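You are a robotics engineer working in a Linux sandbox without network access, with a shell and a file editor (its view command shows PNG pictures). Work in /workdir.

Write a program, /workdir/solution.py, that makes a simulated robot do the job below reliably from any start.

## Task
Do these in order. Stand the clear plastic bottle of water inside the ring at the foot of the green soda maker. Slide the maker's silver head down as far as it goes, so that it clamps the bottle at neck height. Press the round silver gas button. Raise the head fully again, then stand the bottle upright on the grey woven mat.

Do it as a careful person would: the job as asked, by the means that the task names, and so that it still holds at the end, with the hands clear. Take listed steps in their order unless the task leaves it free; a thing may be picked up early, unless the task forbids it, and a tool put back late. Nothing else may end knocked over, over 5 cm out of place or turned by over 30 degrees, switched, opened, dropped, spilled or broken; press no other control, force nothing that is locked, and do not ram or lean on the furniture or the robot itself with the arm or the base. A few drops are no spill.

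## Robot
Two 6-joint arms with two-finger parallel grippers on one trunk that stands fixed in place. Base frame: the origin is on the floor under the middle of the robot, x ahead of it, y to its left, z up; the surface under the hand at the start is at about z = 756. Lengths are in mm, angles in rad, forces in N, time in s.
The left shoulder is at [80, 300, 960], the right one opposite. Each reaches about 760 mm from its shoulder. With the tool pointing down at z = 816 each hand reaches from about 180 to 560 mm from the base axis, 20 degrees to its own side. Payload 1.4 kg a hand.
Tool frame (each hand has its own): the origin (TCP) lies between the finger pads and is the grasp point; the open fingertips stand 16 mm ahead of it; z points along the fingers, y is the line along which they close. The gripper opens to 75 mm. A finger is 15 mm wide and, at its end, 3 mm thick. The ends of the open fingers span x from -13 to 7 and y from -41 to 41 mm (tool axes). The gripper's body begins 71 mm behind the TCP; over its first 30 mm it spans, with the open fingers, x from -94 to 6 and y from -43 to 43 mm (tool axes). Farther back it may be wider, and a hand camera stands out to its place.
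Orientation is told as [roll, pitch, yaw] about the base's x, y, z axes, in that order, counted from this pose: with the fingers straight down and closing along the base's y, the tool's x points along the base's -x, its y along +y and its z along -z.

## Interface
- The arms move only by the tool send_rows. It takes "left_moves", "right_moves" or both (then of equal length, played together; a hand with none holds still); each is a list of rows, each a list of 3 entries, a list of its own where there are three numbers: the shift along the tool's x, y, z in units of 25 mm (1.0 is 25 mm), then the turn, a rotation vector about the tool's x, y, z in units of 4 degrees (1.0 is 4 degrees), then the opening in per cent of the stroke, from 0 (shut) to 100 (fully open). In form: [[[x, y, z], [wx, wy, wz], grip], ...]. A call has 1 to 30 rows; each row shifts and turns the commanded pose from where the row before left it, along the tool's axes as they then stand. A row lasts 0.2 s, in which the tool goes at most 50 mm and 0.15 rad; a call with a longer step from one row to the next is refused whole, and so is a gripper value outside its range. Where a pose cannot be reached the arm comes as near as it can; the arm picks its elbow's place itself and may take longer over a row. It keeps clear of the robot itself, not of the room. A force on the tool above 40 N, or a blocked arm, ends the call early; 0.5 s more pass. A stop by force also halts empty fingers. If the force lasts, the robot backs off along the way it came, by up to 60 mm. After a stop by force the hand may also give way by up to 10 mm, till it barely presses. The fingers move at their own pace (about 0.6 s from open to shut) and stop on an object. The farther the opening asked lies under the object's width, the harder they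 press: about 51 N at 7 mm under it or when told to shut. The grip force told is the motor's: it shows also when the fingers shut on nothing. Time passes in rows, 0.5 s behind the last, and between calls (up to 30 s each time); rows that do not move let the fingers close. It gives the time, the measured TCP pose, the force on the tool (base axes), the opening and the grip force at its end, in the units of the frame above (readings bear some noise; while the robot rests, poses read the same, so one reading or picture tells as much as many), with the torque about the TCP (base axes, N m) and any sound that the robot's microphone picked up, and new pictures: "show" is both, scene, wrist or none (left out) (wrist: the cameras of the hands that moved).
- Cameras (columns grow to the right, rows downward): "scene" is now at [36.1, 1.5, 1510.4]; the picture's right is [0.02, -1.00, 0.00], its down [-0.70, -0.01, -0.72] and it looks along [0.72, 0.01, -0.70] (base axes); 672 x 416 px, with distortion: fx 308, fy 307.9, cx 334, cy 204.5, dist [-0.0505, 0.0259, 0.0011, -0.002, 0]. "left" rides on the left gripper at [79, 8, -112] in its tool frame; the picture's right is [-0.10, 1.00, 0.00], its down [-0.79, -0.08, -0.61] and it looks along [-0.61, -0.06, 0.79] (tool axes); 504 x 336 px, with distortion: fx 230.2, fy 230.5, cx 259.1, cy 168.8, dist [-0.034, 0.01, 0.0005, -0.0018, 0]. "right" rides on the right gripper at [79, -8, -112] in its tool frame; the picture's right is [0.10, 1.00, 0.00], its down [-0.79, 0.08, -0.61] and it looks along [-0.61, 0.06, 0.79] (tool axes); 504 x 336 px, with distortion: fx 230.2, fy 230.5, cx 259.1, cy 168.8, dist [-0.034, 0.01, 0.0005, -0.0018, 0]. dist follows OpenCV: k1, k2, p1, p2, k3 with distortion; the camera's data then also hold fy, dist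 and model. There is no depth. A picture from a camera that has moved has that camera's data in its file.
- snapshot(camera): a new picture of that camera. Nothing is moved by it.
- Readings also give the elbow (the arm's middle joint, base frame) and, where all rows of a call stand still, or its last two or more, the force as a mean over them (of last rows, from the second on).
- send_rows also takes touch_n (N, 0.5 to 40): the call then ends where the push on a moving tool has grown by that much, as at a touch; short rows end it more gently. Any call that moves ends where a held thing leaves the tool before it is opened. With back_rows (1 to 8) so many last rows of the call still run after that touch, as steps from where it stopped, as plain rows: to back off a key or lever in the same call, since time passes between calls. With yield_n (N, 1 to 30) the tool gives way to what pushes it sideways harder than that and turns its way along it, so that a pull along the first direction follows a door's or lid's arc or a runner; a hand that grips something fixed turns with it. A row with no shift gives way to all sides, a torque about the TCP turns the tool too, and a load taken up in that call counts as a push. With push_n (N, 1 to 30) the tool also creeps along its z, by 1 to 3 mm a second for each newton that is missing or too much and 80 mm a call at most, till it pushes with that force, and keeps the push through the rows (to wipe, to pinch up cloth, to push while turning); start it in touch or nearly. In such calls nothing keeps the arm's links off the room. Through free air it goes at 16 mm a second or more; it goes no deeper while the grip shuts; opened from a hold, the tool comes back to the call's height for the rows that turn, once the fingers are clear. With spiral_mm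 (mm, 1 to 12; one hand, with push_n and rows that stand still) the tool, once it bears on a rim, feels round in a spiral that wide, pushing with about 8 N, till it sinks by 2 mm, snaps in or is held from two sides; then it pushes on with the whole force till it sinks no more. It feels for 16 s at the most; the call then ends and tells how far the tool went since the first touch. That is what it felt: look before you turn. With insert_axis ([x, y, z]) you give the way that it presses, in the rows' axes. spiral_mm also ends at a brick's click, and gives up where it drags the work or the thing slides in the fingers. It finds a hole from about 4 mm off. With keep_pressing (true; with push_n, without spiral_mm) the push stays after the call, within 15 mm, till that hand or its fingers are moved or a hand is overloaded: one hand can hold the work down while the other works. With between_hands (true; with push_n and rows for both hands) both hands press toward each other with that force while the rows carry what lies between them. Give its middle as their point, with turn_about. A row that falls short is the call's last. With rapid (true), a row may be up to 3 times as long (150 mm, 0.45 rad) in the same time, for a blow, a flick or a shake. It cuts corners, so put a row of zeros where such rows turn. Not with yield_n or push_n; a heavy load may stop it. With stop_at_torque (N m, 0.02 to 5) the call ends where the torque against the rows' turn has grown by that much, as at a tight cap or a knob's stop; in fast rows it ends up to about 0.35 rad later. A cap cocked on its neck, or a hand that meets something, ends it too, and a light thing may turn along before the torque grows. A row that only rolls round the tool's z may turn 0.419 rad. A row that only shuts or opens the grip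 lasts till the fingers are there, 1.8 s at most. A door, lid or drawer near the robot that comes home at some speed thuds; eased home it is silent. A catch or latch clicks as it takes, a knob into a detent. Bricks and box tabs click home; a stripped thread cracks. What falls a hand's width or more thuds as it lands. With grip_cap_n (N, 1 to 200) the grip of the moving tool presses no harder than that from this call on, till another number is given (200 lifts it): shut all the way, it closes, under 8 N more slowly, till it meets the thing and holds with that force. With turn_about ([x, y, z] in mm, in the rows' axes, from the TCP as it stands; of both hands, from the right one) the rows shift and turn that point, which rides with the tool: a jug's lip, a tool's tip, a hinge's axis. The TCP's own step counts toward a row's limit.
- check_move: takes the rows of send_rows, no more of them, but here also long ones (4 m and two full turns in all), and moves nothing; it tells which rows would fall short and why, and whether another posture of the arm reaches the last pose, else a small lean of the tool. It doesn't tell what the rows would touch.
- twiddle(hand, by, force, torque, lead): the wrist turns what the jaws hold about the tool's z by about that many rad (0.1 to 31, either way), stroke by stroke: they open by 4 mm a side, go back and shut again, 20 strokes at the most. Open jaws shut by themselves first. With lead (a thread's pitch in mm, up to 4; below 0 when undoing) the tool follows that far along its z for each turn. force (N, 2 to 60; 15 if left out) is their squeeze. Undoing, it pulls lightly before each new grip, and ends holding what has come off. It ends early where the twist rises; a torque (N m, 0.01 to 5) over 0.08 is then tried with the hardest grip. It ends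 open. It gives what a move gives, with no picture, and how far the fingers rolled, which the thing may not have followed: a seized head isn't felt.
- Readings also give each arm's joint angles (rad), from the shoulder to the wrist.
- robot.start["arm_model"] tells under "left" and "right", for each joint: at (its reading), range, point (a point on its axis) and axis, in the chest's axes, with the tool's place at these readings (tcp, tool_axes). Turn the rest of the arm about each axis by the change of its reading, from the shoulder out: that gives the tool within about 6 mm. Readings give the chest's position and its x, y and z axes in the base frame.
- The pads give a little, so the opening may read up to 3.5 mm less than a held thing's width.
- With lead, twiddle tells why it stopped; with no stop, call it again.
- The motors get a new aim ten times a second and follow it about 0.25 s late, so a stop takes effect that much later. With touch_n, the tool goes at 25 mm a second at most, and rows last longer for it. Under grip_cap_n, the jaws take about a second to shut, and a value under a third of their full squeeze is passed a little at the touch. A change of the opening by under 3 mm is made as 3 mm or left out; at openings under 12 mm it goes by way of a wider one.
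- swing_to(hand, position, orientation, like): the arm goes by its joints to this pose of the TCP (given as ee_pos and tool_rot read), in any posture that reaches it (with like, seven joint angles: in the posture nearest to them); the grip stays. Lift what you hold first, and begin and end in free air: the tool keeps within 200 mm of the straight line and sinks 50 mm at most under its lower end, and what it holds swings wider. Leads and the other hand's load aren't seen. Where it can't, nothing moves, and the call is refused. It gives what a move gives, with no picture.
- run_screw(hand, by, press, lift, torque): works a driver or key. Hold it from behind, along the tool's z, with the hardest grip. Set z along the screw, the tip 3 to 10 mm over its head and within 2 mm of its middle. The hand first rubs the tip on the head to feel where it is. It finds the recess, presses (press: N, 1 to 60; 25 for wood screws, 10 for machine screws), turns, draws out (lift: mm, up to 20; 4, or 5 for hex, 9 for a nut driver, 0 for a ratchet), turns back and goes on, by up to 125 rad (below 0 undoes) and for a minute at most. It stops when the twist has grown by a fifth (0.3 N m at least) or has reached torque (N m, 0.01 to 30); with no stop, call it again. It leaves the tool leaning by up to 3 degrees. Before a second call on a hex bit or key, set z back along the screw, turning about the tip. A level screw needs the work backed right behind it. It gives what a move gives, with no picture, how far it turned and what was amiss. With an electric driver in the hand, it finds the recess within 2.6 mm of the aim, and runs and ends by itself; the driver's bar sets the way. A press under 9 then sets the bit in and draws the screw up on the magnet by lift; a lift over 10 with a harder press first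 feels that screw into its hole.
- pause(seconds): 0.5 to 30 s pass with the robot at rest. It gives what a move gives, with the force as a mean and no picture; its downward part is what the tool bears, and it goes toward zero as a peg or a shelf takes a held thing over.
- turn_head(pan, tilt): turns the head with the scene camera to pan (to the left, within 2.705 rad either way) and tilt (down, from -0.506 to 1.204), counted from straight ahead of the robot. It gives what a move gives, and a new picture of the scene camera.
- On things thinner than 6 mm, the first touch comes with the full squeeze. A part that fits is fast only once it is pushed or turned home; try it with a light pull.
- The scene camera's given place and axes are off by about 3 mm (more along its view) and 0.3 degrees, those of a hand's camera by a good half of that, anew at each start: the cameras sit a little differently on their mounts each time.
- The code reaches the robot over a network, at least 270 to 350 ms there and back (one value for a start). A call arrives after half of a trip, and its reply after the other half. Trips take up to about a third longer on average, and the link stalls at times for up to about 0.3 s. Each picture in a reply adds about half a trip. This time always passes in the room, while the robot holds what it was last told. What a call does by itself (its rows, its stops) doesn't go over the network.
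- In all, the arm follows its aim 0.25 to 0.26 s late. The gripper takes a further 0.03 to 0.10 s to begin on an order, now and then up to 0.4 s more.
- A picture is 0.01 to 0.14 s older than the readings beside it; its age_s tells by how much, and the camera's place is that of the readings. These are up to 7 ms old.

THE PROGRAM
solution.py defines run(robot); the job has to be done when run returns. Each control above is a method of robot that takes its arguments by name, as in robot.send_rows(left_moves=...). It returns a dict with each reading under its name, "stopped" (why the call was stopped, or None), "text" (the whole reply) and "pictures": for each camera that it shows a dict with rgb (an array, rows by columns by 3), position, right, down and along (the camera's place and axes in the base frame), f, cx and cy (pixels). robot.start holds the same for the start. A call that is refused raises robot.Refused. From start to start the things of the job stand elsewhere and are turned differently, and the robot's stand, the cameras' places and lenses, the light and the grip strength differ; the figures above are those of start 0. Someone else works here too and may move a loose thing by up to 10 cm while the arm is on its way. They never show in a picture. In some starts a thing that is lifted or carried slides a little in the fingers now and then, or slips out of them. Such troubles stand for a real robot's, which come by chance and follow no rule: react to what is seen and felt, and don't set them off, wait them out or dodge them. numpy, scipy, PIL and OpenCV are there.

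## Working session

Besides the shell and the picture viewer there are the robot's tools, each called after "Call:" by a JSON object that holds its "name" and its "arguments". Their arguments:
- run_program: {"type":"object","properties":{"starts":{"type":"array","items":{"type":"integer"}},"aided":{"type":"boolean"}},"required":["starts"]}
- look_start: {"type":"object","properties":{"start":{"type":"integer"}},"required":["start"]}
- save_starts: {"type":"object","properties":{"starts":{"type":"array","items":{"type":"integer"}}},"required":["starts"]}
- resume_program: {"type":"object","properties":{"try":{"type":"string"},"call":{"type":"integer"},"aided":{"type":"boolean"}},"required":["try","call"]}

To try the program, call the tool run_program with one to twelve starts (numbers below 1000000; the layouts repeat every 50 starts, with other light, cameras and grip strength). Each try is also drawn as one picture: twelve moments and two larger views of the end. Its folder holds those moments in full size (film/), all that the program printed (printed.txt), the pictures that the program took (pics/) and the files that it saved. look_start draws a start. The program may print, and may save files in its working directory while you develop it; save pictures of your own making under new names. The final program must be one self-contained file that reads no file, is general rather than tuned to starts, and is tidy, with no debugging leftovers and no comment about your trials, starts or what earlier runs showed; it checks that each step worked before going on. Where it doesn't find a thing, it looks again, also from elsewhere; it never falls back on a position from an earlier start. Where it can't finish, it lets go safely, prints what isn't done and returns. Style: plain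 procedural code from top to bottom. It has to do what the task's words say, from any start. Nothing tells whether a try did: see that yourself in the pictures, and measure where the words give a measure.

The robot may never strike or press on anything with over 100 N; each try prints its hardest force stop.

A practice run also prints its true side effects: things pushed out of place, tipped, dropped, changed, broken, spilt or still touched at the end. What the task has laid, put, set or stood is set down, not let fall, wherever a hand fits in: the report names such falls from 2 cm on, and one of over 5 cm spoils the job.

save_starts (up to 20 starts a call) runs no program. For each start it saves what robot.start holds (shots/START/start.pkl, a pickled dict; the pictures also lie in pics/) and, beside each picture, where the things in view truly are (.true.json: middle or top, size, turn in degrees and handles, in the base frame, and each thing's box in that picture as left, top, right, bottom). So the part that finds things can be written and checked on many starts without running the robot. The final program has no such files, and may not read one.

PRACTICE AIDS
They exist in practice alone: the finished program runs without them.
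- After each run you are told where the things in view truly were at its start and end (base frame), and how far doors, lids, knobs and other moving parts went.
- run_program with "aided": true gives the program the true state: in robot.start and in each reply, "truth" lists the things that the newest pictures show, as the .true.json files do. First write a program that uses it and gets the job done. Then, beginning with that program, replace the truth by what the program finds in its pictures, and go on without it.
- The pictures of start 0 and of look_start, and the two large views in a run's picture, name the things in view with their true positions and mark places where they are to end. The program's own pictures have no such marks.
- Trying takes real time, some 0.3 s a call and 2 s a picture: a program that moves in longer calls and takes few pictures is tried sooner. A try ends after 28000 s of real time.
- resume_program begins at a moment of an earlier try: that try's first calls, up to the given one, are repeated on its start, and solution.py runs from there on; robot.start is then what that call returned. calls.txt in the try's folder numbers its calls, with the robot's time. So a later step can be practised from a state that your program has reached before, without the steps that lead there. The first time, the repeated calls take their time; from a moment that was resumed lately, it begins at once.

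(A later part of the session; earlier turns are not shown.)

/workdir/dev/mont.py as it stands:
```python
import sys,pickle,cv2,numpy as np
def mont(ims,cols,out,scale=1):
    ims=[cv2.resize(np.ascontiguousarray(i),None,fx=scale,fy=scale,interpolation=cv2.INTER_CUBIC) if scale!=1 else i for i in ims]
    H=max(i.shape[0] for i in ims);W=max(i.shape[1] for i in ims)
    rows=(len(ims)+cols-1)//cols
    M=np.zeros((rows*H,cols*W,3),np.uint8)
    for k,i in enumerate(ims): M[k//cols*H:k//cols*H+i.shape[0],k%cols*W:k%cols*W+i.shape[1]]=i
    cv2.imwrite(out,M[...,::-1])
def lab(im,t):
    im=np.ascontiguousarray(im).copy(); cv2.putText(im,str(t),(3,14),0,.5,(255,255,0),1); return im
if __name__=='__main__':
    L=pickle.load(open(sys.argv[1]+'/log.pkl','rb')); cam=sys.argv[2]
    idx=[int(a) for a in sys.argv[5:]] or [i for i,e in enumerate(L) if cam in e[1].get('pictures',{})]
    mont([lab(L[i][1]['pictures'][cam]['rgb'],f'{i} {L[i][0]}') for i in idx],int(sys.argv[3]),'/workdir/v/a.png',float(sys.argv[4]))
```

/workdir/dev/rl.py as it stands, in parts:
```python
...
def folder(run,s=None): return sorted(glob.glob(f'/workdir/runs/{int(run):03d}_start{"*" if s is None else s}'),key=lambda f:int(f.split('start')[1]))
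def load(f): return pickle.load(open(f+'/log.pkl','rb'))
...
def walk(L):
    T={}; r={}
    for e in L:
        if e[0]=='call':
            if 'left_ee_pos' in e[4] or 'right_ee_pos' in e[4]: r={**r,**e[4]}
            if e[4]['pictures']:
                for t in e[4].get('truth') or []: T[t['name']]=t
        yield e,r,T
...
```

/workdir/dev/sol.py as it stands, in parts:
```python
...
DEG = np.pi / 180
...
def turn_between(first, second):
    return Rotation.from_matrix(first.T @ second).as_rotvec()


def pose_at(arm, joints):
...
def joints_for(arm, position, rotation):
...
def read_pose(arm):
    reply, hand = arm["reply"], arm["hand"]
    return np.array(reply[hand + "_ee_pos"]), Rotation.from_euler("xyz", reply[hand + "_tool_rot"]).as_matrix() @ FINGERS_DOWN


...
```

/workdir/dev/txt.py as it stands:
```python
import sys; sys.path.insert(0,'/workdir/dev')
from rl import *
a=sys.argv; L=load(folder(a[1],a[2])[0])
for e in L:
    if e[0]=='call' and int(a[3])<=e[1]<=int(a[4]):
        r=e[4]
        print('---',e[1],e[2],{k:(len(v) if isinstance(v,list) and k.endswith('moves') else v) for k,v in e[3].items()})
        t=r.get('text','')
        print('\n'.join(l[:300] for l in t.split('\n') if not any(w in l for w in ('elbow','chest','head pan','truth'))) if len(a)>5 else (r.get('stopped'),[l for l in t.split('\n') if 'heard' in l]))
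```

```bash
cd /workdir && cat > dev/z22.py <<'E'
# lag at the end of calls while holding; blocked or not
import sys; sys.path.insert(0,'/workdir/dev')
from rl import *
def rows(f):
    for e,r,T in walk(load(f)):
        if e[0]=='note' and e[2]=='play':
            a=dict(e[3],reply=r); p,R=sol.read_pose(a); sp,sR=sol.pose_at(a,a['sent']); wp,_=sol.pose_at(a,a['want'])
            yield e[1],a,r,p,sp,wp,sol.turn_between(R,sR)
if __name__=='__main__':
    f=folder(sys.argv[1],sys.argv[2])[0]; lo,hi=map(int,sys.argv[3:5])
    np.set_printoptions(precision=3,suppress=True,linewidth=220)
    for k,a,r,p,sp,wp,t in rows(f):
        if lo<=k<=hi: print(k,a['hand'][0],p.round(),'dp',(p-wp).round(1),'lag %.1f rot %.3f'%(np.linalg.norm(sp-p),np.linalg.norm(t)),'ld',round(a['load'],1),'dq',a['sent']-sol.joints_for(a,*sol.read_pose(a)),'q2 %.2f'%a['sent'][2],(r['stopped'] or '')[:50])
E
python dev/z22.py 027 217 28 45; python dev/z22.py 027 217 88 93;  python dev/z22.py 027 217 140 146; echo; python dev/z22.py 027 117 150 166
```

```text
28 r [ 438.   76. 1001.] dp [ 1.8  0.4 -3.5] lag 54.1 rot 0.174 ld 6.2 dq [ 0.002 -0.053 -0.037 -0.089  0.001  0.005] q2 1.89 
29 r [ 437.   76. 1006.] dp [ 0.2 -0.3  1.2] lag 52.6 rot 0.177 ld 6.2 dq [ 0.001 -0.047 -0.036 -0.103  0.006  0.01 ] q2 1.89 
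33 r [ 438.  184. 1010.] dp [ 2.4 -0.5  4.7] lag 41.3 rot 0.143 ld 6.2 dq [ 0.005 -0.026 -0.039 -0.079  0.013  0.002] q2 1.30 
34 r [ 440.  186. 1020.] dp [ 4.4  1.1 -5. ] lag 61.7 rot 0.178 ld 6.2 dq [ 0.005 -0.068 -0.025 -0.087  0.011  0.003] q2 1.27 
37 r [ 440.  186. 1020.] dp [ 4.   1.6 -4.9] lag 61.5 rot 0.178 ld 6.2 dq [ 0.004 -0.069 -0.024 -0.087  0.011  0.003] q2 1.27 
38 r [ 436.  184. 1023.] dp [ 0.3 -0.  -1.8] lag 56.3 rot 0.166 ld 6.2 dq [ 0.003 -0.065 -0.011 -0.1    0.009  0.012] q2 1.30 
40 r [ 408.  307. 1033.] dp [ 0.6 -0.7  6.1] lag 55.9 rot 0.167 ld 6.2 dq [ 0.004 -0.031 -0.042 -0.098 -0.013  0.006] q2 0.64 
41 r [ 408.  307. 1019.] dp [-0.  -0.2 -8.4] lag 67.8 rot 0.219 ld 6.2 dq [ 0.003 -0.037 -0.043 -0.145 -0.007  0.007] q2 0.64 stopped in row 2 (right hand): the arm was blocked
42 r [ 404.  301. 1029.] dp [ 1.1 -0.5  1.3] lag 66.1 rot 0.163 ld 6.2 dq [-0.    -0.056 -0.043 -0.061 -0.007 -0.003] q2 0.79 
43 r [ 418.  262. 1019.] dp [-1.3 -0.1 -8.3] lag 70.1 rot 0.189 ld 6.2 dq [-0.005 -0.059 -0.05  -0.076 -0.003 -0.005] q2 0.98 stopped in row 6 (right hand): the arm was blocked
44 r [ 418.  262. 1019.] dp [-1.1 -0.4 -8.8] lag 78.3 rot 0.222 ld 6.8 dq [-0.004 -0.058 -0.061 -0.101 -0.01  -0.003] q2 0.96 stopped in row 7 (right hand): the arm was blocked
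45 r [ 419.  262. 1018.] dp [-0.8 -0.2 -9.7] lag 87.2 rot 0.245 ld 7.4 dq [-0.004 -0.068 -0.064 -0.109 -0.011 -0.004] q2 0.96 stopped in row 8 (right hand): the arm was blocked
88 r [ 428.  185. 1029.] dp [ 0.6  0.3 -3.7] lag 64.2 rot 0.178 ld 6.2 dq [-0.003 -0.066 -0.043 -0.066 -0.012 -0.003] q2 1.36 
89 r [ 428.  185. 1033.] dp [ 1.  -0.1  0.1] lag 63.0 rot 0.176 ld 6.2 dq [-0.002 -0.064 -0.038 -0.078 -0.014  0.005] q2 1.36 
91 r [ 403.  310. 1039.] dp [0.8 0.7 5.3] lag 57.8 rot 0.166 ld 6.2 dq [ 0.003 -0.044 -0.023 -0.099 -0.022  0.002] q2 0.72 
92 r [ 401.  310. 1023.] dp [ -1.3   0.6 -11.3] lag 66.5 rot 0.181 ld 6.2 dq [ 0.    -0.053 -0.033 -0.095 -0.018  0.002] q2 0.75 stopped in row 2 (right hand): the arm was blocked
93 r [ 399.  309. 1023.] dp [  0.6   1.3 -10.7] lag 80.0 rot 0.200 ld 6.2 dq [ 0.002 -0.075 -0.032 -0.091 -0.018 -0.002] q2 0.80 stopped in row 7 (right hand): the arm was blocked
140 r [ 440.  184. 1029.] dp [0.6 0.7 0.3] lag 56.6 rot 0.163 ld 6.2 dq [-0.004 -0.061 -0.028 -0.084 -0.009  0.011] q2 1.21 
142 r [ 405.  304. 1033.] dp [ 2.1 -0.5  2.3] lag 56.7 rot 0.165 ld 6.2 dq [ 0.005 -0.043 -0.03  -0.089 -0.024 -0.001] q2 0.57 
143 r [ 405.  305. 1028.] dp [ 1.6  0.1 -2.8] lag 56.6 rot 0.164 ld 6.2 dq [ 0.006 -0.054 -0.009 -0.102 -0.019  0.003] q2 0.59 
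144 r [ 402.  306. 1023.] dp [-0.8  0.9 -6.9] lag 70.2 rot 0.185 ld 6.2 dq [ 0.004 -0.068 -0.02  -0.105 -0.015  0.009] q2 0.60 
145 r [ 402.  305. 1022.] dp [-0.6  0.1 -8.8] lag 85.2 rot 0.255 ld 6.2 dq [ 0.001 -0.08  -0.012 -0.169 -0.022  0.008] q2 0.58 stopped in row 2 (right hand): the arm was blocked
146 r [ 393.  295. 1021.] dp [-2.4 -1.4 -9.3] lag 73.0 rot 0.192 ld 6.2 dq [-0.001 -0.053 -0.064 -0.07  -0.029 -0.002] q2 0.78 stopped in row 7 (right hand): the arm was blocked

150 r [ 432.  184. 1034.] dp [ 1.5 -0.4  0. ] lag 56.7 rot 0.151 ld 6.2 dq [-0.001 -0.063 -0.035 -0.039 -0.033 -0.012] q2 1.32 
152 r [ 443.  178. 1045.] dp [-0.  -1.  11.6] lag 34.4 rot 0.106 ld 6.2 dq [-0.003 -0.018 -0.045 -0.043 -0.023  0.003] q2 1.27 
153 r [ 444.  179. 1036.] dp [ 0.8 -0.2  1.9] lag 35.8 rot 0.112 ld 6.2 dq [-0.002 -0.028 -0.033 -0.037 -0.027 -0.011] q2 1.26 
155 r [ 406.  302. 1049.] dp [-0.6 -2.1 14.6] lag 47.1 rot 0.147 ld 6.2 dq [ 0.004 -0.019 -0.047 -0.076 -0.035 -0.002] q2 0.71 
156 r [ 407.  304. 1037.] dp [ 0.5 -0.4  2.7] lag 48.8 rot 0.143 ld 6.2 dq [ 0.005 -0.028 -0.042 -0.064 -0.031 -0.008] q2 0.71 
157 r [ 407.  305. 1033.] dp [ 0.3  0.8 -1.5] lag 50.9 rot 0.143 ld 6.2 dq [ 0.003 -0.034 -0.038 -0.069 -0.023 -0.002] q2 0.71 
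159 r [ 408.  311. 1037.] dp [-0.4 -1.1  2.5] lag 48.1 rot 0.144 ld 6.2 dq [ 0.005 -0.016 -0.06  -0.062 -0.034 -0.004] q2 0.58 
160 r [ 409.  312. 1035.] dp [ 0.6 -0.1  0.4] lag 48.5 rot 0.135 ld 6.2 dq [ 0.005 -0.024 -0.048 -0.061 -0.034  0.002] q2 0.57 
162 r [ 410.  314. 1021.] dp [ 0.7  0.5 -0.1] lag 51.0 rot 0.161 ld 6.2 dq [ 0.005 -0.02  -0.047 -0.095 -0.032  0.004] q2 0.57 
163 r [ 407.  314. 1018.] dp [-1.8  0.2  0.3] lag 5.8 rot 0.014 ld 0.0 dq [ 0.001  0.006 -0.002  0.016 -0.004 -0.009] q2 0.63 
165 r [ 407.  313. 1018.] dp [-1.7 -0.6 -0. ] lag 0.9 rot 0.003 ld 0.0 dq [ 0.001 -0.    -0.004  0.009 -0.003 -0.003] q2 0.63 
166 r [ 407.  312. 1024.] dp [ 0.1 -1.1  5. ] lag 5.1 rot 0.014 ld 0.0 dq [ 0.002  0.002  0.004  0.012 -0.002 -0.006] q2 0.63 
```

```bash
cd /workdir && python dev/rl.py 027 123 plan,gate,ring,hold,taken,trouble,seated,step,spot,down,bottle,mat 125 300 | cut -c1-230; python dev/rl.py 027 118 plan,trouble,step,push,forked,maker 85 140 | cut -c1-230;  python dev/rl.py 027 122 plan,gate,ring,hold,taken,trouble,seated,step,spot,down,bottle,mat,maker 110 300 | cut -c1-230
```

```text
125 243s bottle foot=[561.7 -74.  776.5] score=0.53
125 243s plan R [ 537. -203. 1088.] cost=9.04 rest=[]
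128 250s bottle foot=[561.8 -74.  776.5] score=0.52
131 253s bottle foot=[561.7 -74.  776.5] score=0.52
138 263s taken R [560. -77. 988.]
141 266s hold R [ 558.  -84. 1008.] slid=[ 0.3 -1.8 -3.4] turned=[ 0.2 -0.1  0. ] score=0.26
142 269s trouble text=the bottle has left the fingers
150 283s step name=stand the bottle on the mat
154 290s bottle foot=[566.8 -73.9 776.5] score=0.30
154 290s plan L [ 327.  584. 1298.] cost=7.82 rest=[]
157 299s bottle foot=[566.7 -73.7 776.5] score=0.34
162 304s bottle foot=[566.7 -73.7 776.5] score=0.35
171 317s taken L [561. -72. 987.]
173 322s trouble text=stopped in row 2 (left hand): the arm was blocked; the commanded pose is now the measured 
188 350s step name=stand the bottle on the mat
192 358s bottle foot=[532.   54.3 756.5] score=0.37
193 360s mat foot=[532.   54.3 756.5] woven=0.60
193 360s plan L [ 330.  578. 1301.] cost=1.09 rest=[]
201 372s bottle foot=[530.8  54.5 756.5] score=0.37
204 376s bottle foot=[530.6  54.3 756.5] score=0.37
209 383s taken L [530.  57. 968.]
213 387s hold L [530.  58. 986.] slid=[-0.8 -0.9  2.3] turned=[-0.1 -0.1  0. ] score=0.44
215 387s hold L [530.  58. 986.] slid=[-0.5 -1.5  2.9] turned=[ 0.1 -0.   0. ] score=0.45
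215 387s spot L [530.  58. 986.] spot=[564.  292.  759.5] azimuth=-30.92
218 394s hold L [561. 294. 985.] slid=[-4.9  1.  -2.7] turned=[-2. -3.  0.] score=0.35
221 399s down L [560. 295. 967.]
230 414s bottle foot=[558.7 283.7 756.5] score=0.24
231 417s mat foot=[558.7 283.7 756.5] woven=1.00
105 184s forked R [ 602.  -98. 1028.]
107 189s push R [ 604. -101. 1042.] force=18 gone=1.15 clicked=False stop=None hp=[array([602.9, -48.8, 825.6])]
108 193s push R [ 603.  -98. 1042.] force=21 gone=0.65 clicked=False stop=None hp=[array([585.1, -41.8, 781.4])]
109 196s push R [ 603.  -99. 1042.] force=24 gone=0.75 clicked=False stop=None hp=[array([585.4, -40.1, 780. ])]
110 200s push R [ 603.  -99. 1043.] force=27 gone=1.65 clicked=False stop=None hp=[array([590.5, -40.9, 790.3])]
111 203s push R [ 605. -102. 1049.] force=30 gone=7.95 clicked=False stop=stopped in row 9 (right hand): the arm was blocked (hand on something outside); the comman hp=[array([594.2, -41.7, 795. ])]
112 206s push R [ 602. -103. 1097.] force=33 gone=55.25 clicked=True stop=stopped in row 11 (right hand): the arm was blocked (hand on something outside); the comma hp=[array([592.2, -40. , 810.9])]
116 214s trouble text=stopped in row 9 (left hand): the arm was blocked; the commanded pose is now the measured 
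124 233s step name=raise the head
125 235s maker maker=[572.9 -78.2]/-0.7/0 score=0.52 drop=0.72
125 235s step name=stand the bottle on the mat
128 240s maker maker=[573.  -78.3]/-0.7/0 score=0.54 drop=1.10
129 242s plan L [ 327.  576. 1303.] cost=2.41 rest=[]
110 210s maker maker=[513.8 -63.7]/0.7/0 score=0.51 drop=-0.95
110 210s step name=stand the bottle on the mat
113 216s maker maker=[513.9 -63.4]/0.4/0 score=0.52 drop=-0.84
114 218s bottle foot=[512.7 -64.8 776.5] score=0.52
114 218s plan L [ 326.  600. 1310.] cost=1.77 rest=[]
119 232s bottle foot=[512.7 -64.8 776.5] score=0.52
124 237s bottle foot=[512.7 -64.8 776.5] score=0.52
131 248s taken L [512. -62. 988.]
132 252s trouble text=the bottle has left the fingers
140 266s step name=stand the bottle on the mat
143 272s maker maker=[511.7 -72.3]/3.7/0 score=0.49 drop=-1.31
144 274s bottle foot=[507.1 -72.8 776.5] score=0.49
144 274s plan L [ 330.  578. 1301.] cost=2.58 rest=[]
150 286s bottle foot=[507.  -72.9 776.5] score=0.51
153 289s bottle foot=[507.1 -72.9 776.5] score=0.50
160 300s taken L [508. -69. 988.]
164 304s hold L [ 504.  -59. 1004.] slid=[-1.   2.4 -2.6] turned=[ 0.1 -0.   0. ] score=0.51
170 313s hold L [472.  69. 984.] slid=[ 0.2 -0.1  0.1] turned=[-0.2 -0.3  0. ] score=0.51
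170 313s spot L [472.  69. 984.] spot=[508.  260.  759.5] azimuth=-35.10
173 318s hold L [504. 264. 983.] slid=[-1.6  1.9 -0.8] turned=[-0.5  0.4  0. ] score=0.42
176 323s down L [503. 265. 970.]
185 339s bottle foot=[496.6 280.8 756.5] score=0.29
186 342s mat foot=[496.6 280.8 756.5] woven=1.00
```

```bash
cd /workdir && python dev/rl.py 027 122 play 128 142 | cut -c1-200; python dev/txt.py 027 122 131 134 v | cut -c1-400; cat dev/z12.py
```

```text
129 246s play L [511. -62. 989.] dp [-1.6  0.1  1.8] dR [-0.  -0.1  0.1] ld0.0 F [-5.1, 2.0, 1.1] w 75.0 
130 248s play L [512. -62. 988.] dp [-0.1 -0.4  0.1] dR [-0.3 -0.1 -0.1] ld0.0 F [-2.2, 1.2, 0.7] w 43.1 
132 252s play L [ 501.  -53. 1011.] dp [-9.6 -1.   3.7] dR [3.2 0.2 1. ] ld6.2 F [-0.3, -0.3, 0.2] w 0.0 stopped in row 7 (left hand): the held t
133 253s play L [ 501.  -54. 1011.] dp [ 0.5 -0.1  0.7] dR [-0.2 -0.2  0.2] ld0.0 F [-0.1, 0.1, 0.1] w 0.0 
134 255s play L [ 502.  -53. 1015.] dp [1.3 0.2 3.8] dR [-0.2 -0.7  0.8] ld0.0 F [-0.5, 0.7, 0.4] w 75.0 
135 257s play L [ 498.  -14. 1012.] dp [2.1 0.  0.9] dR [-0.8 -0.8  0.5] ld0.0 F [4.2, -2.2, -1.4] w 75.0 
137 260s play L [ 486.   66. 1007.] dp [ 0.5  0.1 -3.7] dR [-0.2  0.1 -0.4] ld0.0 F [5.6, -1.0, -1.3] w 75.0 
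138 262s play L [ 486.   67. 1113.] dp [ 0.7  1.6 -1.7] dR [-0.1  0.1 -0.2] ld0.0 F [1.3, 0.0, -2.5] w 75.0 
139 265s play L [ 438.  238. 1302.] dp [-47.3 172.1 186.9] dR [-71.1   0.6   7.1] ld0.0 F [0.3, 0.7, -3.6] w 75.0 
--- 131 snapshot {'camera': 'scene'}
taken
--- 132 send_rows {'left_moves': 7, 'show': 'none'}
time_s: 251.6
left_ee_pos: [502.4, -61.4, 1008.5]
left_tool_rot: [-2.395, -1.459, 0.972]
left_ft_force: [-0.3, -0.3, 0.2]
left_torque: [0.05, 0.06, -0.07]
left_width: 0.0
left_grasp_force: 41.5
left_joint angles: [0.431, 0.654, 0.0, 1.754, -0.986, 0.59, 0.199]
right_ee_pos: [329.9, -577.1, 1300.6]
right_tool_rot: [-3.049, -1.555, 2.253]
right_ft_force: [-0.7, 0.7, -1.3]
right_torque: [-0.01, 0.02, 0.0]
right_width: 75.0
right_grasp_force: 0.0
right_joint angles: [-0.799, -0.344, 0.0, 1.604, 0.295, 1.567, -0.002]
left joints allow a turn about the tool's z of: [2.094, -1.745]
stopped in row 7 (left hand): the held thing left the tool; the commanded pose is now the measured one
--- 133 send_rows {'left_moves': 2, 'show': 'none'}
time_s: 252.8
left_ee_pos: [502.9, -61.5, 1009.2]
left_tool_rot: [-2.428, -1.459, 1.009]
left_ft_force: [-0.1, 0.1, 0.1]
left_mean force: [-0.07, -0.26, 0.36]
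left_torque: [0.06, 0.09, -0.08]
left_width: 0.0
left_grasp_force: 42.2
left_joint angles: [0.431, 0.654, 0.0, 1.754, -0.99, 0.593, 0.201]
right_ee_pos: [329.9, -577.1, 1300.6]
right_tool_rot: [-3.042, -1.555, 2.246]
right_ft_force: [0.1, 0.7, -0.7]
right_mean force: [0.16, 0.18, -0.14]
right_torque: [0.01, -0.02, 0.02]
right_width: 75.0
right_grasp_force: 0.1
right_joint angles: [-0.799, -0.344, 0.0, 1.604, 0.295, 1.567, -0.002]
left joints allow a turn about the tool's z of: [2.094, -1.745]
--- 134 send_rows {'left_moves': 3, 'show': 'none'}
time_s: 254.9
left_ee_pos: [503.7, -61.2, 1012.3]
left_tool_rot: [-2.554, -1.457, 1.136]
left_ft_force: [-0.5, 0.7, 0.4]
left_mean force: [-1.76, 0.23, 0.63]
left_torque: [0.04, 0.02, -0.04]
left_width: 75.0
left_grasp_force: 0.0
left_joint angles: [0.431, 0.654, 0.0, 1.754, -1.007, 0.595, 0.204]
right_ee_pos: [329.9, -577.1, 1300.6]
right_tool_rot: [-3.042, -1.555, 2.246]
right_ft_force: [-0.1, -0.3, -0.3]
right_mean force: [0.23, 0.04, -0.18]
right_torque: [0.01, -0.01, 0.0]
right_width: 75.0
right_grasp_force: 0.1
right_joint angles: [-0.799, -0.344, 0.0, 1.604, 0.295, 1.567, -0.002]
left joints allow a turn about the tool's z of: [2.094, -1.745]
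import sys,glob; sys.path.insert(0,'/workdir/dev')
from rl import *
for f in sorted(glob.glob('/workdir/runs/0*')):
    try: L=load(f)
    except Exception as ex: continue
    if not isinstance(L,list) or not L or not isinstance(L[0],tuple): continue
    step=None; n=0; ev=[]; last=None
    for e in L:
        if e[0]=='note' and e[2]=='step': step=e[4]['name']
        if e[0]=='note' and e[2]=='taken': n+=1; last=e[1]
        if e[0]=='call' and 'left the tool' in str(e[4].get('stopped')): ev.append((e[1],step,n,last,e[4]['stopped'][:20]))
    if n: print(f.split('/')[-1],n,ev)
```

```bash
cd /workdir && python dev/rl.py 027 123 plan,maker,step,play 116 150 | cut -c1-200; python dev/z22.py 027 123 170 176; python dev/z22.py 027 118 103 118
```

```text
116 223s play L [598. -21. 806.] dp [ -6.3   4.3 -32. ] dR [-4.8  0.8 -2.3] ld0.0 F [1.2, -0.7, -2.6] w 0.0 
117 226s play L [541.  68. 818.] dp [ -3.6   1.1 -19.3] dR [-4.6 -0.  -1.7] ld0.0 F [1.8, -1.7, -1.4] w 0.0 
118 229s play L [ 560.   55. 1098.] dp [ 15.1 -11.4 -17.5] dR [-4.4 -0.4 -1. ] ld0.0 F [-4.5, 0.3, -3.6] w 0.0 
119 232s play L [ 459.  214. 1300.] dp [-85.3 147.2 185.4] dR [-32.8 -36.9  81.9] ld0.0 F [1.5, 1.1, 1.7] w 0.0 
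121 235s maker maker=[563.5 -72.5]/0.1/0 score=0.57 drop=0.99
121 235s step name=stand the bottle on the mat
124 241s maker maker=[563.2 -72.8]/0.3/0 score=0.57 drop=1.25
125 243s plan R [ 537. -203. 1088.] cost=9.04 rest=[]
126 246s play R [ 537. -204. 1117.] dp [-0.6 -1.3  2. ] dR [-2.  -0.7 -1.9] ld0.0 F [-0.6, 0.8, -3.0] w 74.4 
127 250s play R [ 504. -173. 1115.] dp [-2.3 -0.5  0.1] dR [ 0.4 -1.7 -0.9] ld0.0 F [4.5, -0.4, -1.8] w 74.4 
129 253s play R [ 508. -170.  990.] dp [2.6 1.7 2.5] dR [ 0.4 -1.9 -1.5] ld0.0 F [-2.7, -1.1, 4.5] w 74.4 
132 256s play R [552. -94. 995.] dp [2.9 2.2 7.3] dR [ 0.4 -2.3 -2. ] ld0.0 F [-5.0, -1.3, -0.1] w 74.4 
134 259s play R [563. -75. 997.] dp [2.7 1.8 9.1] dR [ 0.3 -2.3 -2. ] ld0.0 F [0.3, -1.2, -0.4] w 74.4 
135 260s play R [563. -77. 990.] dp [ 2.5 -0.1  2.3] dR [ 0.5 -0.9 -0.6] ld0.0 F [2.7, 0.5, -1.6] w 74.4 
136 261s play R [561. -77. 989.] dp [ 0.8 -0.4  1.5] dR [-0.  -0.3 -0.2] ld0.0 F [4.8, 1.5, -2.2] w 74.4 
137 263s play R [560. -77. 988.] dp [ 0.2 -0.6  0.4] dR [-0.  -0.3 -0.5] ld0.0 F [3.5, 1.9, -0.7] w 42.8 
139 266s play R [ 558.  -84. 1008.] dp [1.6 0.2 1.5] dR [ 0.6 -1.3 -1.4] ld6.2 F [2.7, 1.3, -7.0] w 42.8 
142 269s play R [ 538. -123. 1048.] dp [ 4.2  1.3 41.7] dR [ 0.7 -6.4 -8.3] ld6.2 F [-0.4, -0.2, -0.3] w 0.0 stopped in row 6 (right hand): the held 
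143 270s play R [ 538. -123. 1049.] dp [-0.1  0.   0.1] dR [ 0.  0. -0.] ld0.0 F [-0.1, -0.3, -0.4] w 0.0 
144 272s play R [ 538. -123. 1049.] dp [ 0.  -0.1  0.1] dR [0.  0.1 0.1] ld0.0 F [0.3, 0.6, -1.0] w 75.0 
145 274s play R [ 520. -158. 1047.] dp [ 1.5 -0.7 -1.7] dR [0.2 0.2 0.1] ld0.0 F [3.0, 0.4, -0.5] w 75.0 
147 277s play R [ 477. -227. 1047.] dp [-0.9 -0.3 -1.2] dR [0.3 0.2 0.6] ld0.0 F [3.4, -1.4, -1.0] w 75.0 
148 279s play R [ 479. -226. 1114.] dp [ 0.4  0.3 -0.5] dR [ 0.  -0.2 -0.1] ld0.0 F [-1.1, -0.3, -3.1] w 75.0 
149 282s play R [ 445. -384. 1294.] dp [ -32.9 -157.2  178.8] dR [71.4 13.8  3.8] ld0.0 F [0.4, -0.7, -3.7] w 75.0 
150 283s step name=stand the bottle on the mat
170 l [ 542.  -82. 1019.] dp [-5.5 -1.4 -0.4] lag 6.9 rot 0.033 ld 0.0 dq [-0.001  0.011 -0.018  0.02   0.027 -0.007] q2 1.56 
172 l [ 548.  -71. 1028.] dp [ 2.2 -0.3 -8.4] lag 68.6 rot 0.203 ld 6.2 dq [ 0.004 -0.064 -0.021 -0.123  0.009 -0.008] q2 1.58 
173 l [ 546.  -71. 1020.] dp [  0.4  -0.5 -16.9] lag 82.7 rot 0.248 ld 6.2 dq [ 0.005 -0.075 -0.032 -0.145  0.003 -0.005] q2 1.58 stopped in row 2 (left hand): the arm was blocked;
174 l [ 536.  -67. 1040.] dp [ 0.2 -0.6  3.7] lag 56.2 rot 0.165 ld 6.2 dq [-0.001 -0.052 -0.023 -0.09   0.016 -0.001] q2 1.65 
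175 l [ 536.  -65. 1039.] dp [-0.2  1.1  2.5] lag 52.1 rot 0.144 ld 6.2 dq [-0.    -0.051 -0.026 -0.066  0.015 -0.001] q2 1.65 
176 l [ 532.  -23. 1038.] dp [0.5 2.1 1.3] lag 49.6 rot 0.151 ld 6.2 dq [ 0.    -0.05  -0.023 -0.077  0.016 -0.   ] q2 1.76 
104 r [ 602. -102. 1019.] dp [-0.6 -0.1  1.5] lag 5.0 rot 0.010 ld 0.0 dq [ 0.004  0.009 -0.005  0.005 -0.012 -0.008] q2 1.61 
106 r [ 603. -102. 1029.] dp [ 0.3 -0.1 -3.8] lag 11.1 rot 0.024 ld 0.0 dq [ 0.004 -0.017 -0.009  0.006 -0.006 -0.005] q2 1.60 
107 r [ 604. -105. 1034.] dp [ 1.5 -2.8  1.2] lag 17.0 rot 0.050 ld 0.0 dq [ 0.005 -0.016 -0.009 -0.033 -0.002  0.01 ] q2 1.60 
107 l [638. -53. 805.] dp [ -1.4 -30.5  36.5] lag 47.0 rot 0.138 ld 0.0 dq [-0.005  0.07  -0.055  0.127  0.029  0.015] q2 0.46 
108 r [ 604. -102. 1033.] dp [ 0.9 -0.1 -0.5] lag 18.4 rot 0.049 ld 0.0 dq [ 0.    -0.02  -0.009 -0.027 -0.001  0.01 ] q2 1.60 
108 l [620. -46. 761.] dp [-19.2 -23.5  -7.7] lag 1.2 rot 0.018 ld 0.0 dq [-0.003 -0.008  0.01  -0.008  0.014  0.008] q2 0.46 
109 r [ 603. -102. 1033.] dp [-0.  -0.6  0.1] lag 17.7 rot 0.046 ld 0.0 dq [ 0.001 -0.017 -0.016 -0.018  0.     0.008] q2 1.60 
109 l [620. -44. 760.] dp [-18.9 -21.8  -9.1] lag 3.1 rot 0.028 ld 0.0 dq [-0.008 -0.016  0.01   0.007  0.027  0.013] q2 0.46 
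110 r [ 604. -103. 1034.] dp [ 0.8 -1.2  0.9] lag 17.0 rot 0.048 ld 0.0 dq [ 0.002 -0.016 -0.013 -0.027  0.001  0.009] q2 1.60 
110 l [625. -45. 770.] dp [-13.8 -22.6   1.2] lag 9.4 rot 0.033 ld 0.0 dq [-0.009 -0.001  0.01   0.02   0.024  0.01 ] q2 0.46 
111 r [ 605. -106. 1040.] dp [ 2.3 -3.7  6.3] lag 12.3 rot 0.057 ld 0.0 dq [ 0.007 -0.005 -0.001 -0.056 -0.002  0.008] q2 1.60 stopped in row 9 (right hand): the arm was blocked
111 l [629. -46. 774.] dp [-10.1 -23.4   5.9] lag 15.3 rot 0.070 ld 0.0 dq [-0.014 -0.002  0.003  0.064  0.045  0.023] q2 0.46 stopped in row 9 (right hand): the arm was blocked
112 r [ 602. -107. 1088.] dp [-0.8 -5.1 47.3] lag 29.8 rot 0.069 ld 0.0 dq [ 0.005  0.042  0.     0.036  0.029 -0.026] q2 1.59 stopped in row 11 (right hand): the arm was blocke
112 l [627. -44. 790.] dp [-2.   1.7 15.9] lag 29.2 rot 0.064 ld 0.0 dq [-0.015  0.074 -0.084  0.069  0.043  0.022] q2 0.46 stopped in row 11 (right hand): the arm was blocke
113 r [ 603. -103. 1082.] dp [-0.  -1.   3.2] lag 5.1 rot 0.029 ld 0.0 dq [ 0.004 -0.02  -0.015  0.079  0.007 -0.028] q2 1.54 
114 r [ 534. -200. 1078.] dp [-1.3  0.3 -0.3] lag 2.6 rot 0.036 ld 0.0 dq [-0.004 -0.029 -0.01   0.107  0.013 -0.046] q2 1.92 
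115 l [624. -41. 808.] dp [ -3.5   3.4 -12.9] lag 16.3 rot 0.050 ld 0.0 dq [ 0.001 -0.041  0.054 -0.063 -0.023 -0.009] q2 0.56 
116 l [554.  53. 799.] dp [-16.2   3.1 -21.5] lag 29.3 rot 0.090 ld 0.0 dq [ 0.013 -0.007 -0.041 -0.033 -0.049 -0.001] q2 1.40 stopped in row 9 (left hand): the arm was blocked;
117 r [ 492. -265. 1072.] dp [ 2.   1.6 -6.8] lag 9.6 rot 0.033 ld 0.0 dq [-0.009 -0.062 -0.003  0.158  0.025 -0.081] q2 2.06 
118 r [ 490. -267. 1102.] dp [ 0.4 -0.3 -4.5] lag 10.0 rot 0.030 ld 0.0 dq [-0.003 -0.049 -0.03   0.174  0.02  -0.091] q2 2.00 
```

```bash
cd /workdir && cat > dev/z23.py <<'E'
# helper hand trace
import sys; sys.path.insert(0,'/workdir/dev')
from rl import *
np.set_printoptions(precision=0,suppress=True,linewidth=220)
for run in sys.argv[1:]:
  for f in folder(run):
    on=False; o=[]; last=None; pushed=False
    for e,r,T in walk(load(f)):
        if e[0]!='note': continue
        _,k,tag,a,more=e
        if tag=='step': on=more['name']=='raise the head'
        if not on: continue
        if tag=='maker': m=more['maker']
        if tag=='plan' and len(more['rest'])==2: o.append('c%.1f/%.0f/%.0f'%(more['cost'],*more['rest'])); hh=None
        if tag=='sight' and a['hand']=='left': o.append('S%s%s%.2f'%(a['shift'].round(),(sol.turn_between(np.eye(3),a['turn'])/DEG).round(),more['score']))
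        if tag=='play' and a['hand']=='left':
            a=dict(a,reply=r); p=sol.read_pose(a)[0]; last=(p-sol.pose_at(a,a['want'])[0],a['want'][2])
        if tag=='forked': o.append('|rest dp%s q2 %.2f'%last)
        if tag=='push' and not pushed: pushed=True; o.append('push dp%s'%last[0])
    print(f[-12:],m['seat'][:2],*o)
E
python dev/z23.py 026 027
```

```text
026_start104 [ 517. -122.] c0.0/-54/35 S[  6.   2. -10.][ 3.  2. -0.]0.47 S[ 17.   0. -18.][2. 2. 1.]0.39 S[ 12.   5. -12.][2. 1. 1.]0.36 |rest dp[-1.  1.  0.] q2 1.48 push dp[-2.  2. -3.]
026_start105 [514. -70.] c0.0/-55/35 S[  3.  10. -11.][ 1.  4. -1.]0.50 S[ 10.   6. -10.][1. 4. 1.]0.35 |rest dp[-4. -0.  0.] q2 1.63 push dp[-3.  1. -1.]
026_start106 [517. -74.] c0.0/-55/35 S[  4.   7. -11.][ 0.  3. -1.]0.53 S[  3.   4. -11.][-1.  3.  2.]0.35 |rest dp[ 2. -1.  2.] q2 1.53 push dp[-2.  1. -6.]
026_start107 [515. -71.] c0.0/-54/35 S[-1.  8.  4.][ 2. -2. -1.]0.46 S[-1.  1.  9.][ 4. -1. -1.]0.29 |rest dp[ 4. -1. 10.] q2 1.55 push dp[ 4. -1.  9.]
026_start108 [508. -18.] c0.0/-55/35 S[ -7.  18. -15.][ 1.  5. -3.]0.41 S[ -7.  15. -16.][ 1.  5. -3.]0.42 S[ -3.  11. -10.][-1.  4.  0.]0.31 |rest dp[ 0. -1. -1.] q2 1.68 push dp[-0. -0. -2.]
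026_start109 [559. -70.] c0.0/-55/35 S[-19.  22.   3.][-2. -8. -6.]0.52 S[-18.   6.  12.][-1. -6. -3.]0.44 S[-11.   2.  10.][-0. -5. -2.]0.36 |rest dp[ 1. -1.  4.] q2 1.08 push dp[-1.  0. -1.]
026_start110 [506. -18.] c0.0/-55/35 S[-9.  9. -6.][ 3. -2. -3.]0.55 S[-13.  11.  11.][ 3.  1. -4.]0.34 S[-12.  14.  13.][ 3.  2. -5.]0.35 |rest dp[ 7. -3. 16.] q2 1.69 push dp[ 8. -4. 16.]
026_start111 [ 569. -119.] c0.0/-55/35 S[ 13.  11. -14.][ 1.  2. -3.]0.50 S[  8.  10. -12.][ 2.  3. -1.]0.53 S[12. 13.  2.][ 2.  6. -1.]0.35 S[ 2. 18.  8.][ 3.  7. -2.]0.38 S[ 4. 21. 10.][ 3.  8. -3.]0.36 |rest dp[ 6. -3. 19.] q2 1.14 push dp[ 6. -3. 18.]
026_start112 [567. -65.] c0.0/-55/35 S[-1. 19. 10.][-2. -1. -4.]0.52 S[-3. 17.  8.][-2. -1. -3.]0.51 S[-3. 14. 20.][-0.  1.  0.]0.35 S[-8. 14. 22.][ 0.  2. -1.]0.34 |rest dp[ 5. -3. 13.] q2 1.12 push dp[ 6. -2. 12.]
026_start113 [513. -65.] c0.0/-56/35 S[ 1.  8. -9.][ 2.  2. -1.]0.49 S[ 6. 10. -3.][ 2.  4. -1.]0.29 |rest dp[ 1. -1.  4.] q2 1.61 push dp[ 2. -1.  4.]
026_start114 [516. -17.] c0.0/-55/35 S[-0. 21. 16.][ 0. -1. -6.]0.47 S[-5. 21.  8.][-1. -3. -5.]0.52 S[-12.  25.  11.][-1. -3. -5.]0.26 |rest dp[-1. -0.  4.] q2 1.52 push dp[-0.  1.  3.]
026_start115 [516. -17.]
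027_start116 [564. -69.] c0.0/-54/35 S[-9.  5.  4.][ 1. -2. -1.]0.50 S[-9. 10.  8.][ 1. -2. -0.]0.34 |rest dp[ 4. -0.  5.] q2 1.10 push dp[ 4. -1.  5.]
027_start117 [418. 316.] c24.9/85/25 c0.0/80/35 S[ 6. -1. -3.][-1.  0. -1.]0.48 S[ 6.  0. -7.][-1.  1. -1.]0.44 |rest dp[-0. -0. -1.] q2 2.66 push dp[-0.  0.  2.]
027_start118 [573. -78.] c0.0/-54/35 S[-17.   0.  18.][-3. -5. -0.]0.47 S[-17.  -0.  19.][-2. -5.  0.]0.47 S[-29.   4.  18.][-1. -7.  2.]0.35 S[-35.   4.  21.][-1. -7.  1.]0.39 |rest dp[ -8. -30.  21.] q2 0.45 push dp[ -1. -31.  37.]
027_start119 [ 506. -114.] c0.0/-55/35 S[-20.   7.  -6.][ 0.  2. -1.]0.48 S[-19.   7.  -6.][ 0.  2. -1.]0.50 S[-25.  14.  -1.][-1.  0.  1.]0.36 |rest dp[ 0. -1.  1.] q2 1.27 push dp[1. 1. 0.]
027_start120 [514. -72.] c0.0/-55/35 S[-10.  -3.  12.][-4.  2.  0.]0.38 S[-10.   9.  20.][-2.  3.  1.]0.31 S[-16.  12.  25.][-2.  4.  1.]0.26 |rest dp[ 5. -3. 14.] q2 1.42 push dp[ 5. -2. 14.]
027_start121 [512. -70.] c0.0/-55/35 S[ -4.  10. -12.][ 0.  4. -2.]0.43 S[-4. 16.  6.][-0.  5. -2.]0.31 S[-13.  19.   9.][ 0.  6. -1.]0.29 |rest dp[ 4. -3. 13.] q2 1.50 push dp[ 5. -3. 12.]
027_start122 [514. -64.] c0.0/-55/35 S[-1. 19.  8.][ 1. -6. -2.]0.48 S[-4. 19.  8.][ 2. -5. -2.]0.47 S[-2. 22.  8.][ 2. -7.  1.]0.35 |rest dp[ 3. -1.  9.] q2 1.38 push dp[ 4. -1.  5.]
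027_start123 [564. -73.] c0.0/-55/35 S[  3.  15. -24.][ 3.  3. -3.]0.41 S[  3.  13. -25.][ 4.  3. -2.]0.43 S[  0.   8. -10.][ 3.  4. -1.]0.33 S[-1.  8. -3.][ 3.  5. -2.]0.31 |rest dp[ 3. -2. 12.] q2 1.30 push dp[ 4. -2. 11.]
027_start165 [562. -64.] c0.0/-55/35 S[-15.  20.  12.][-1. -6. -5.]0.46 S[-17.  15.  12.][-0. -5. -3.]0.45 S[-6.  8.  5.][-0. -4. -2.]0.38 S[-10.   7.   8.][-0. -4. -3.]0.39 |rest dp[ 2. -1.  5.] q2 1.09 push dp[-2.  1. -4.]
027_start167 [562. -64.]
027_start217 [562. -64.]
027_start267 [562. -64.]
```

```bash
cd /workdir && cat dev/vs.py; for s in 118 121 120 123; do python dev/rl.py 027 $s sight,step | grep -A7 "raise the head" | grep "sight L"; done
```

```text
"""vs.py RUN START call... : hand pictures with the fitted outline"""
import sys; sys.path.insert(0,'/workdir/dev')
from rl import *
from mont import mont,lab
f=folder(sys.argv[1],sys.argv[2])[0]; L=load(f); ims=[]
for e,r,T in walk(L):
    if e[0]=='note' and e[2]=='sight' and str(e[1]) in sys.argv[3:]:
        a=dict(e[3],reply=r); p=pic(pictures(f,L,a['hand']),e[1]); v=sol.hand_view(a,p)
        o=sol.maker_outline(v['position'],e[4]['maker'],step=5)
        if e[4]['foot'] is not None: o=np.vstack([o,sol.bottle_outline(v['position'],e[4]['foot'],step=4)])
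        im=cv2.resize(p['rgb'],None,fx=1.5,fy=1.5,interpolation=cv2.INTER_CUBIC)
        for u in sol.project(v,o[:,:3]): cv2.circle(im,tuple(int(x) for x in np.clip((u+.5)*1.5,-9,2000)),1,(255,0,255),-1)
        ims.append(lab(im,f"{e[1]} {e[4]['score']:.2f} {e[4]['bscore']:.2f}"))
mont(ims,2,'/workdir/v/a.png')
82 144s sight L [ 460.   19. 1078.] sh [-17.   0.  18.] tn [-2.7 -5.4 -0. ] score=0.47 bscore=0
84 147s sight L [ 477.   18. 1063.] sh [-17.  -0.  19.] tn [-2.  -5.3  0. ] score=0.47 bscore=0
90 160s sight L [561.  37. 825.] sh [-29.   4.  18.] tn [-1.2 -7.2  1.9] score=0.35 bscore=0
92 162s sight L [567.  33. 830.] sh [-35.   4.  21.] tn [-1.3 -7.   1.5] score=0.39 bscore=0
132 249s sight L [ 466.    8. 1144.] sh [-13.  -6.  20.] tn [-3.1 -5.1  0.9] score=0.51 bscore=0
134 251s sight L [ 478.   19. 1120.] sh [-19.  -2.  19.] tn [-1.8 -5.2  0.5] score=0.50 bscore=0
140 260s sight L [552.  42. 985.] sh [-18.   5.  15.] tn [ 0.7 -4.  -0.2] score=0.43 bscore=0
143 264s sight L [569. -54. 987.] sh [-14.   4.  13.] tn [-1.7 -5.5 -0.2] score=0.34 bscore=0.47
83 147s sight L [ 417.   33. 1050.] sh [ -4.  10. -12.] tn [ 0.2  3.6 -1.7] score=0.43 bscore=0
89 160s sight L [517.  42. 843.] sh [-4. 16.  6.] tn [-0.3  5.  -1.8] score=0.31 bscore=0
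91 162s sight L [508.  38. 830.] sh [-13.  19.   9.] tn [ 0.   5.8 -1.5] score=0.29 bscore=0
76 142s sight L [ 411.   17. 1073.] sh [-10.  -3.  12.] tn [-4.1  2.   0. ] score=0.38 bscore=0
82 156s sight L [519.  45. 833.] sh [-10.   9.  20.] tn [-2.4  2.9  1.5] score=0.31 bscore=0
84 158s sight L [515.  36. 830.] sh [-16.  12.  25.] tn [-1.8  4.2  1.2] score=0.26 bscore=0
118 239s sight L [495.  33. 973.] sh [-17.   4.  12.] tn [ 0.7  3.7 -0.3] score=0.43 bscore=0
84 154s sight L [ 475.   35. 1037.] sh [  3.  15. -24.] tn [ 3.1  2.9 -2.7] score=0.41 bscore=0
86 157s sight L [ 473.   18. 1058.] sh [  3.  13. -25.] tn [ 4.1  3.4 -2.3] score=0.43 bscore=0
92 170s sight L [566.  28. 842.] sh [  0.   8. -10.] tn [ 2.5  3.9 -0.8] score=0.33 bscore=0
94 172s sight L [568.  32. 833.] sh [-1.  8. -3.] tn [ 3.3  5.5 -1.9] score=0.31 bscore=0
```

```bash
cd /workdir && python dev/vs.py 027 118 84 90 92 140 && cp v/a.png v/b.png && python dev/vs.py 027 121 83 89 91
```

```text
(no output)
```

View /workdir/v/b.png

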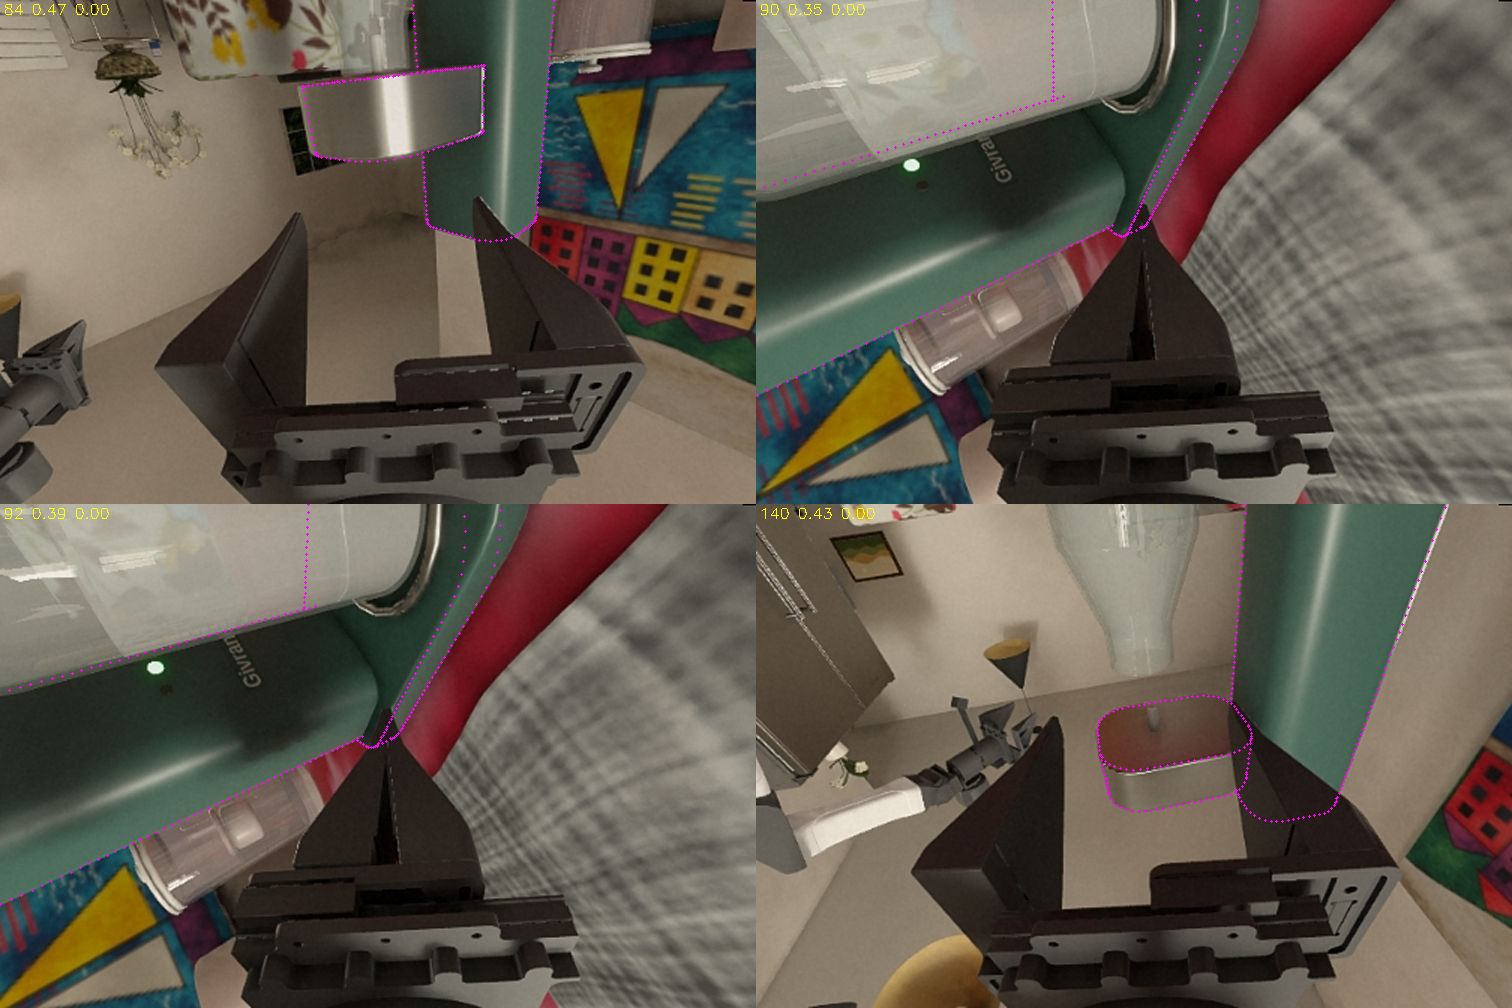

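```bash
cd /workdir && cat > dev/z24.py <<'E'
# change of the correction between an unrolled sighting and the rolled fork sightings
import sys; sys.path.insert(0,'/workdir/dev')
from rl import *
np.set_printoptions(precision=0,suppress=True,linewidth=220)
D=[]
for run in sys.argv[1:]:
  for f in folder(run):
    try: L=load(f)
    except Exception: continue
    step=''; S=[]; m=None
    for e,r,T in walk(L):
        if e[0]!='note': continue
        _,k,tag,a,more=e
        if tag=='step': step=more['name']
        if tag=='sight' and a['hand']=='right' and a['sighted']: S.append((step,a['shift']+more['maker']['seat']*0,more['score']))
    first=[s for s in S if s[0].startswith('stand the bottle in')]; fork=[s for s in S if s[0]=='raise the head']
    if first and fork:
        print(f[-12:],'first',first[0][1],'last',first[-1][1],'fork',*[s[1] for s in fork]); D.append(np.r_[fork[-1][1]-first[0][1],fork[-1][1]-first[-1][1]])
D=np.array(D); print(D.mean(0),D.std(0),abs(D).max(0))
E
python dev/z24.py 025 026 027
```

```text
026_start104 first [-16.  -5.  10.] last [-18. -10.  11.] fork [-26.  -8.   6.] [-26.  -9.   6.] [-25. -10.   7.]
026_start105 first [-9. -3. 17.] last [-16.  -5.  16.] fork [-16.  -4.   6.] [-19.  -2.   6.] [-17.  -3.   7.]
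026_start106 first [-16. -14.  -5.] last [-15. -11.   4.] fork [-17.  -8.   5.] [-16.  -9.   6.]
026_start107 first [13. -2. -8.] last [ 9. -4. -8.] fork [11. -3. -6.] [10. -2. -9.]
026_start108 first [-9.  2.  1.] last [-9.  1.  5.] fork [-14.   6.   5.] [-13.   6.   5.]
026_start109 first [-5. -1. -5.] last [-2.  1.  3.] fork [-2.  5. -0.] [ 0.  4. -1.]
026_start110 first [-17.  -2.  13.] last [-18.  -5.  13.] fork [-25.  -1.   2.] [-24.  -2.   3.]
026_start111 first [ 24.  -2. -12.] last [ 22.  -4. -14.] fork [24.  3. -8.] [ 25.   2. -11.]
026_start112 first [11.  9. -6.] last [ 8.  4. -4.] fork [10.  6. -0.] [10.  6. -1.]
026_start113 first [-7. -8. -7.] last [-9. -8.  1.] fork [-0. -3.  2.] [ 1. -4.  2.]
026_start114 first [13.  4. -7.] last [13.  4. -2.] fork [11.  9. -5.] [11.  8. -6.]
027_start116 first [-10.  -9.  -4.] last [-3.  1. -4.] fork [-7.  6.  4.] [-6.  5.  4.]
027_start117 first [ 15.  -0. -23.] last [ 19.  -2. -24.] fork [ 15. -15. -12.] [ 13. -15. -12.]
027_start118 first [ 3. -5.  4.] last [ 0. -0.  5.] fork [-2.  5.  8.] [-0.  4.  9.]
027_start119 first [-2.  3. -5.] last [-10.   5.  -6.] fork [-8.  0.  3.] [-7.  0.  3.]
027_start120 first [ 4. -4. -7.] last [-1. -2. -8.] fork [ 0. -0. -2.] [ 1. -2. -2.]
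027_start121 first [ 2.  3. -7.] last [-0. -2. -9.] fork [ 2. -2. -3.] [ 4. -1. -2.]
027_start122 first [ 8.  9. -3.] last [ 5.  6. -7.] fork [ 4. 12.  2.] [ 6. 10.  2.]
027_start123 first [ 3. -1. -4.] last [ 4. -2. -7.] fork [ 7. -3. -0.] [ 8. -4. -0.]
027_start165 first [-15.  -1.   2.] last [-14.   1.   1.] fork [-18.   4.   7.] [-18.   3.   7.]
[-1.  1.  3. -0.  1.  2.] [4. 6. 6. 4. 4. 6.] [ 8. 15. 11. 10. 13. 12.]
```

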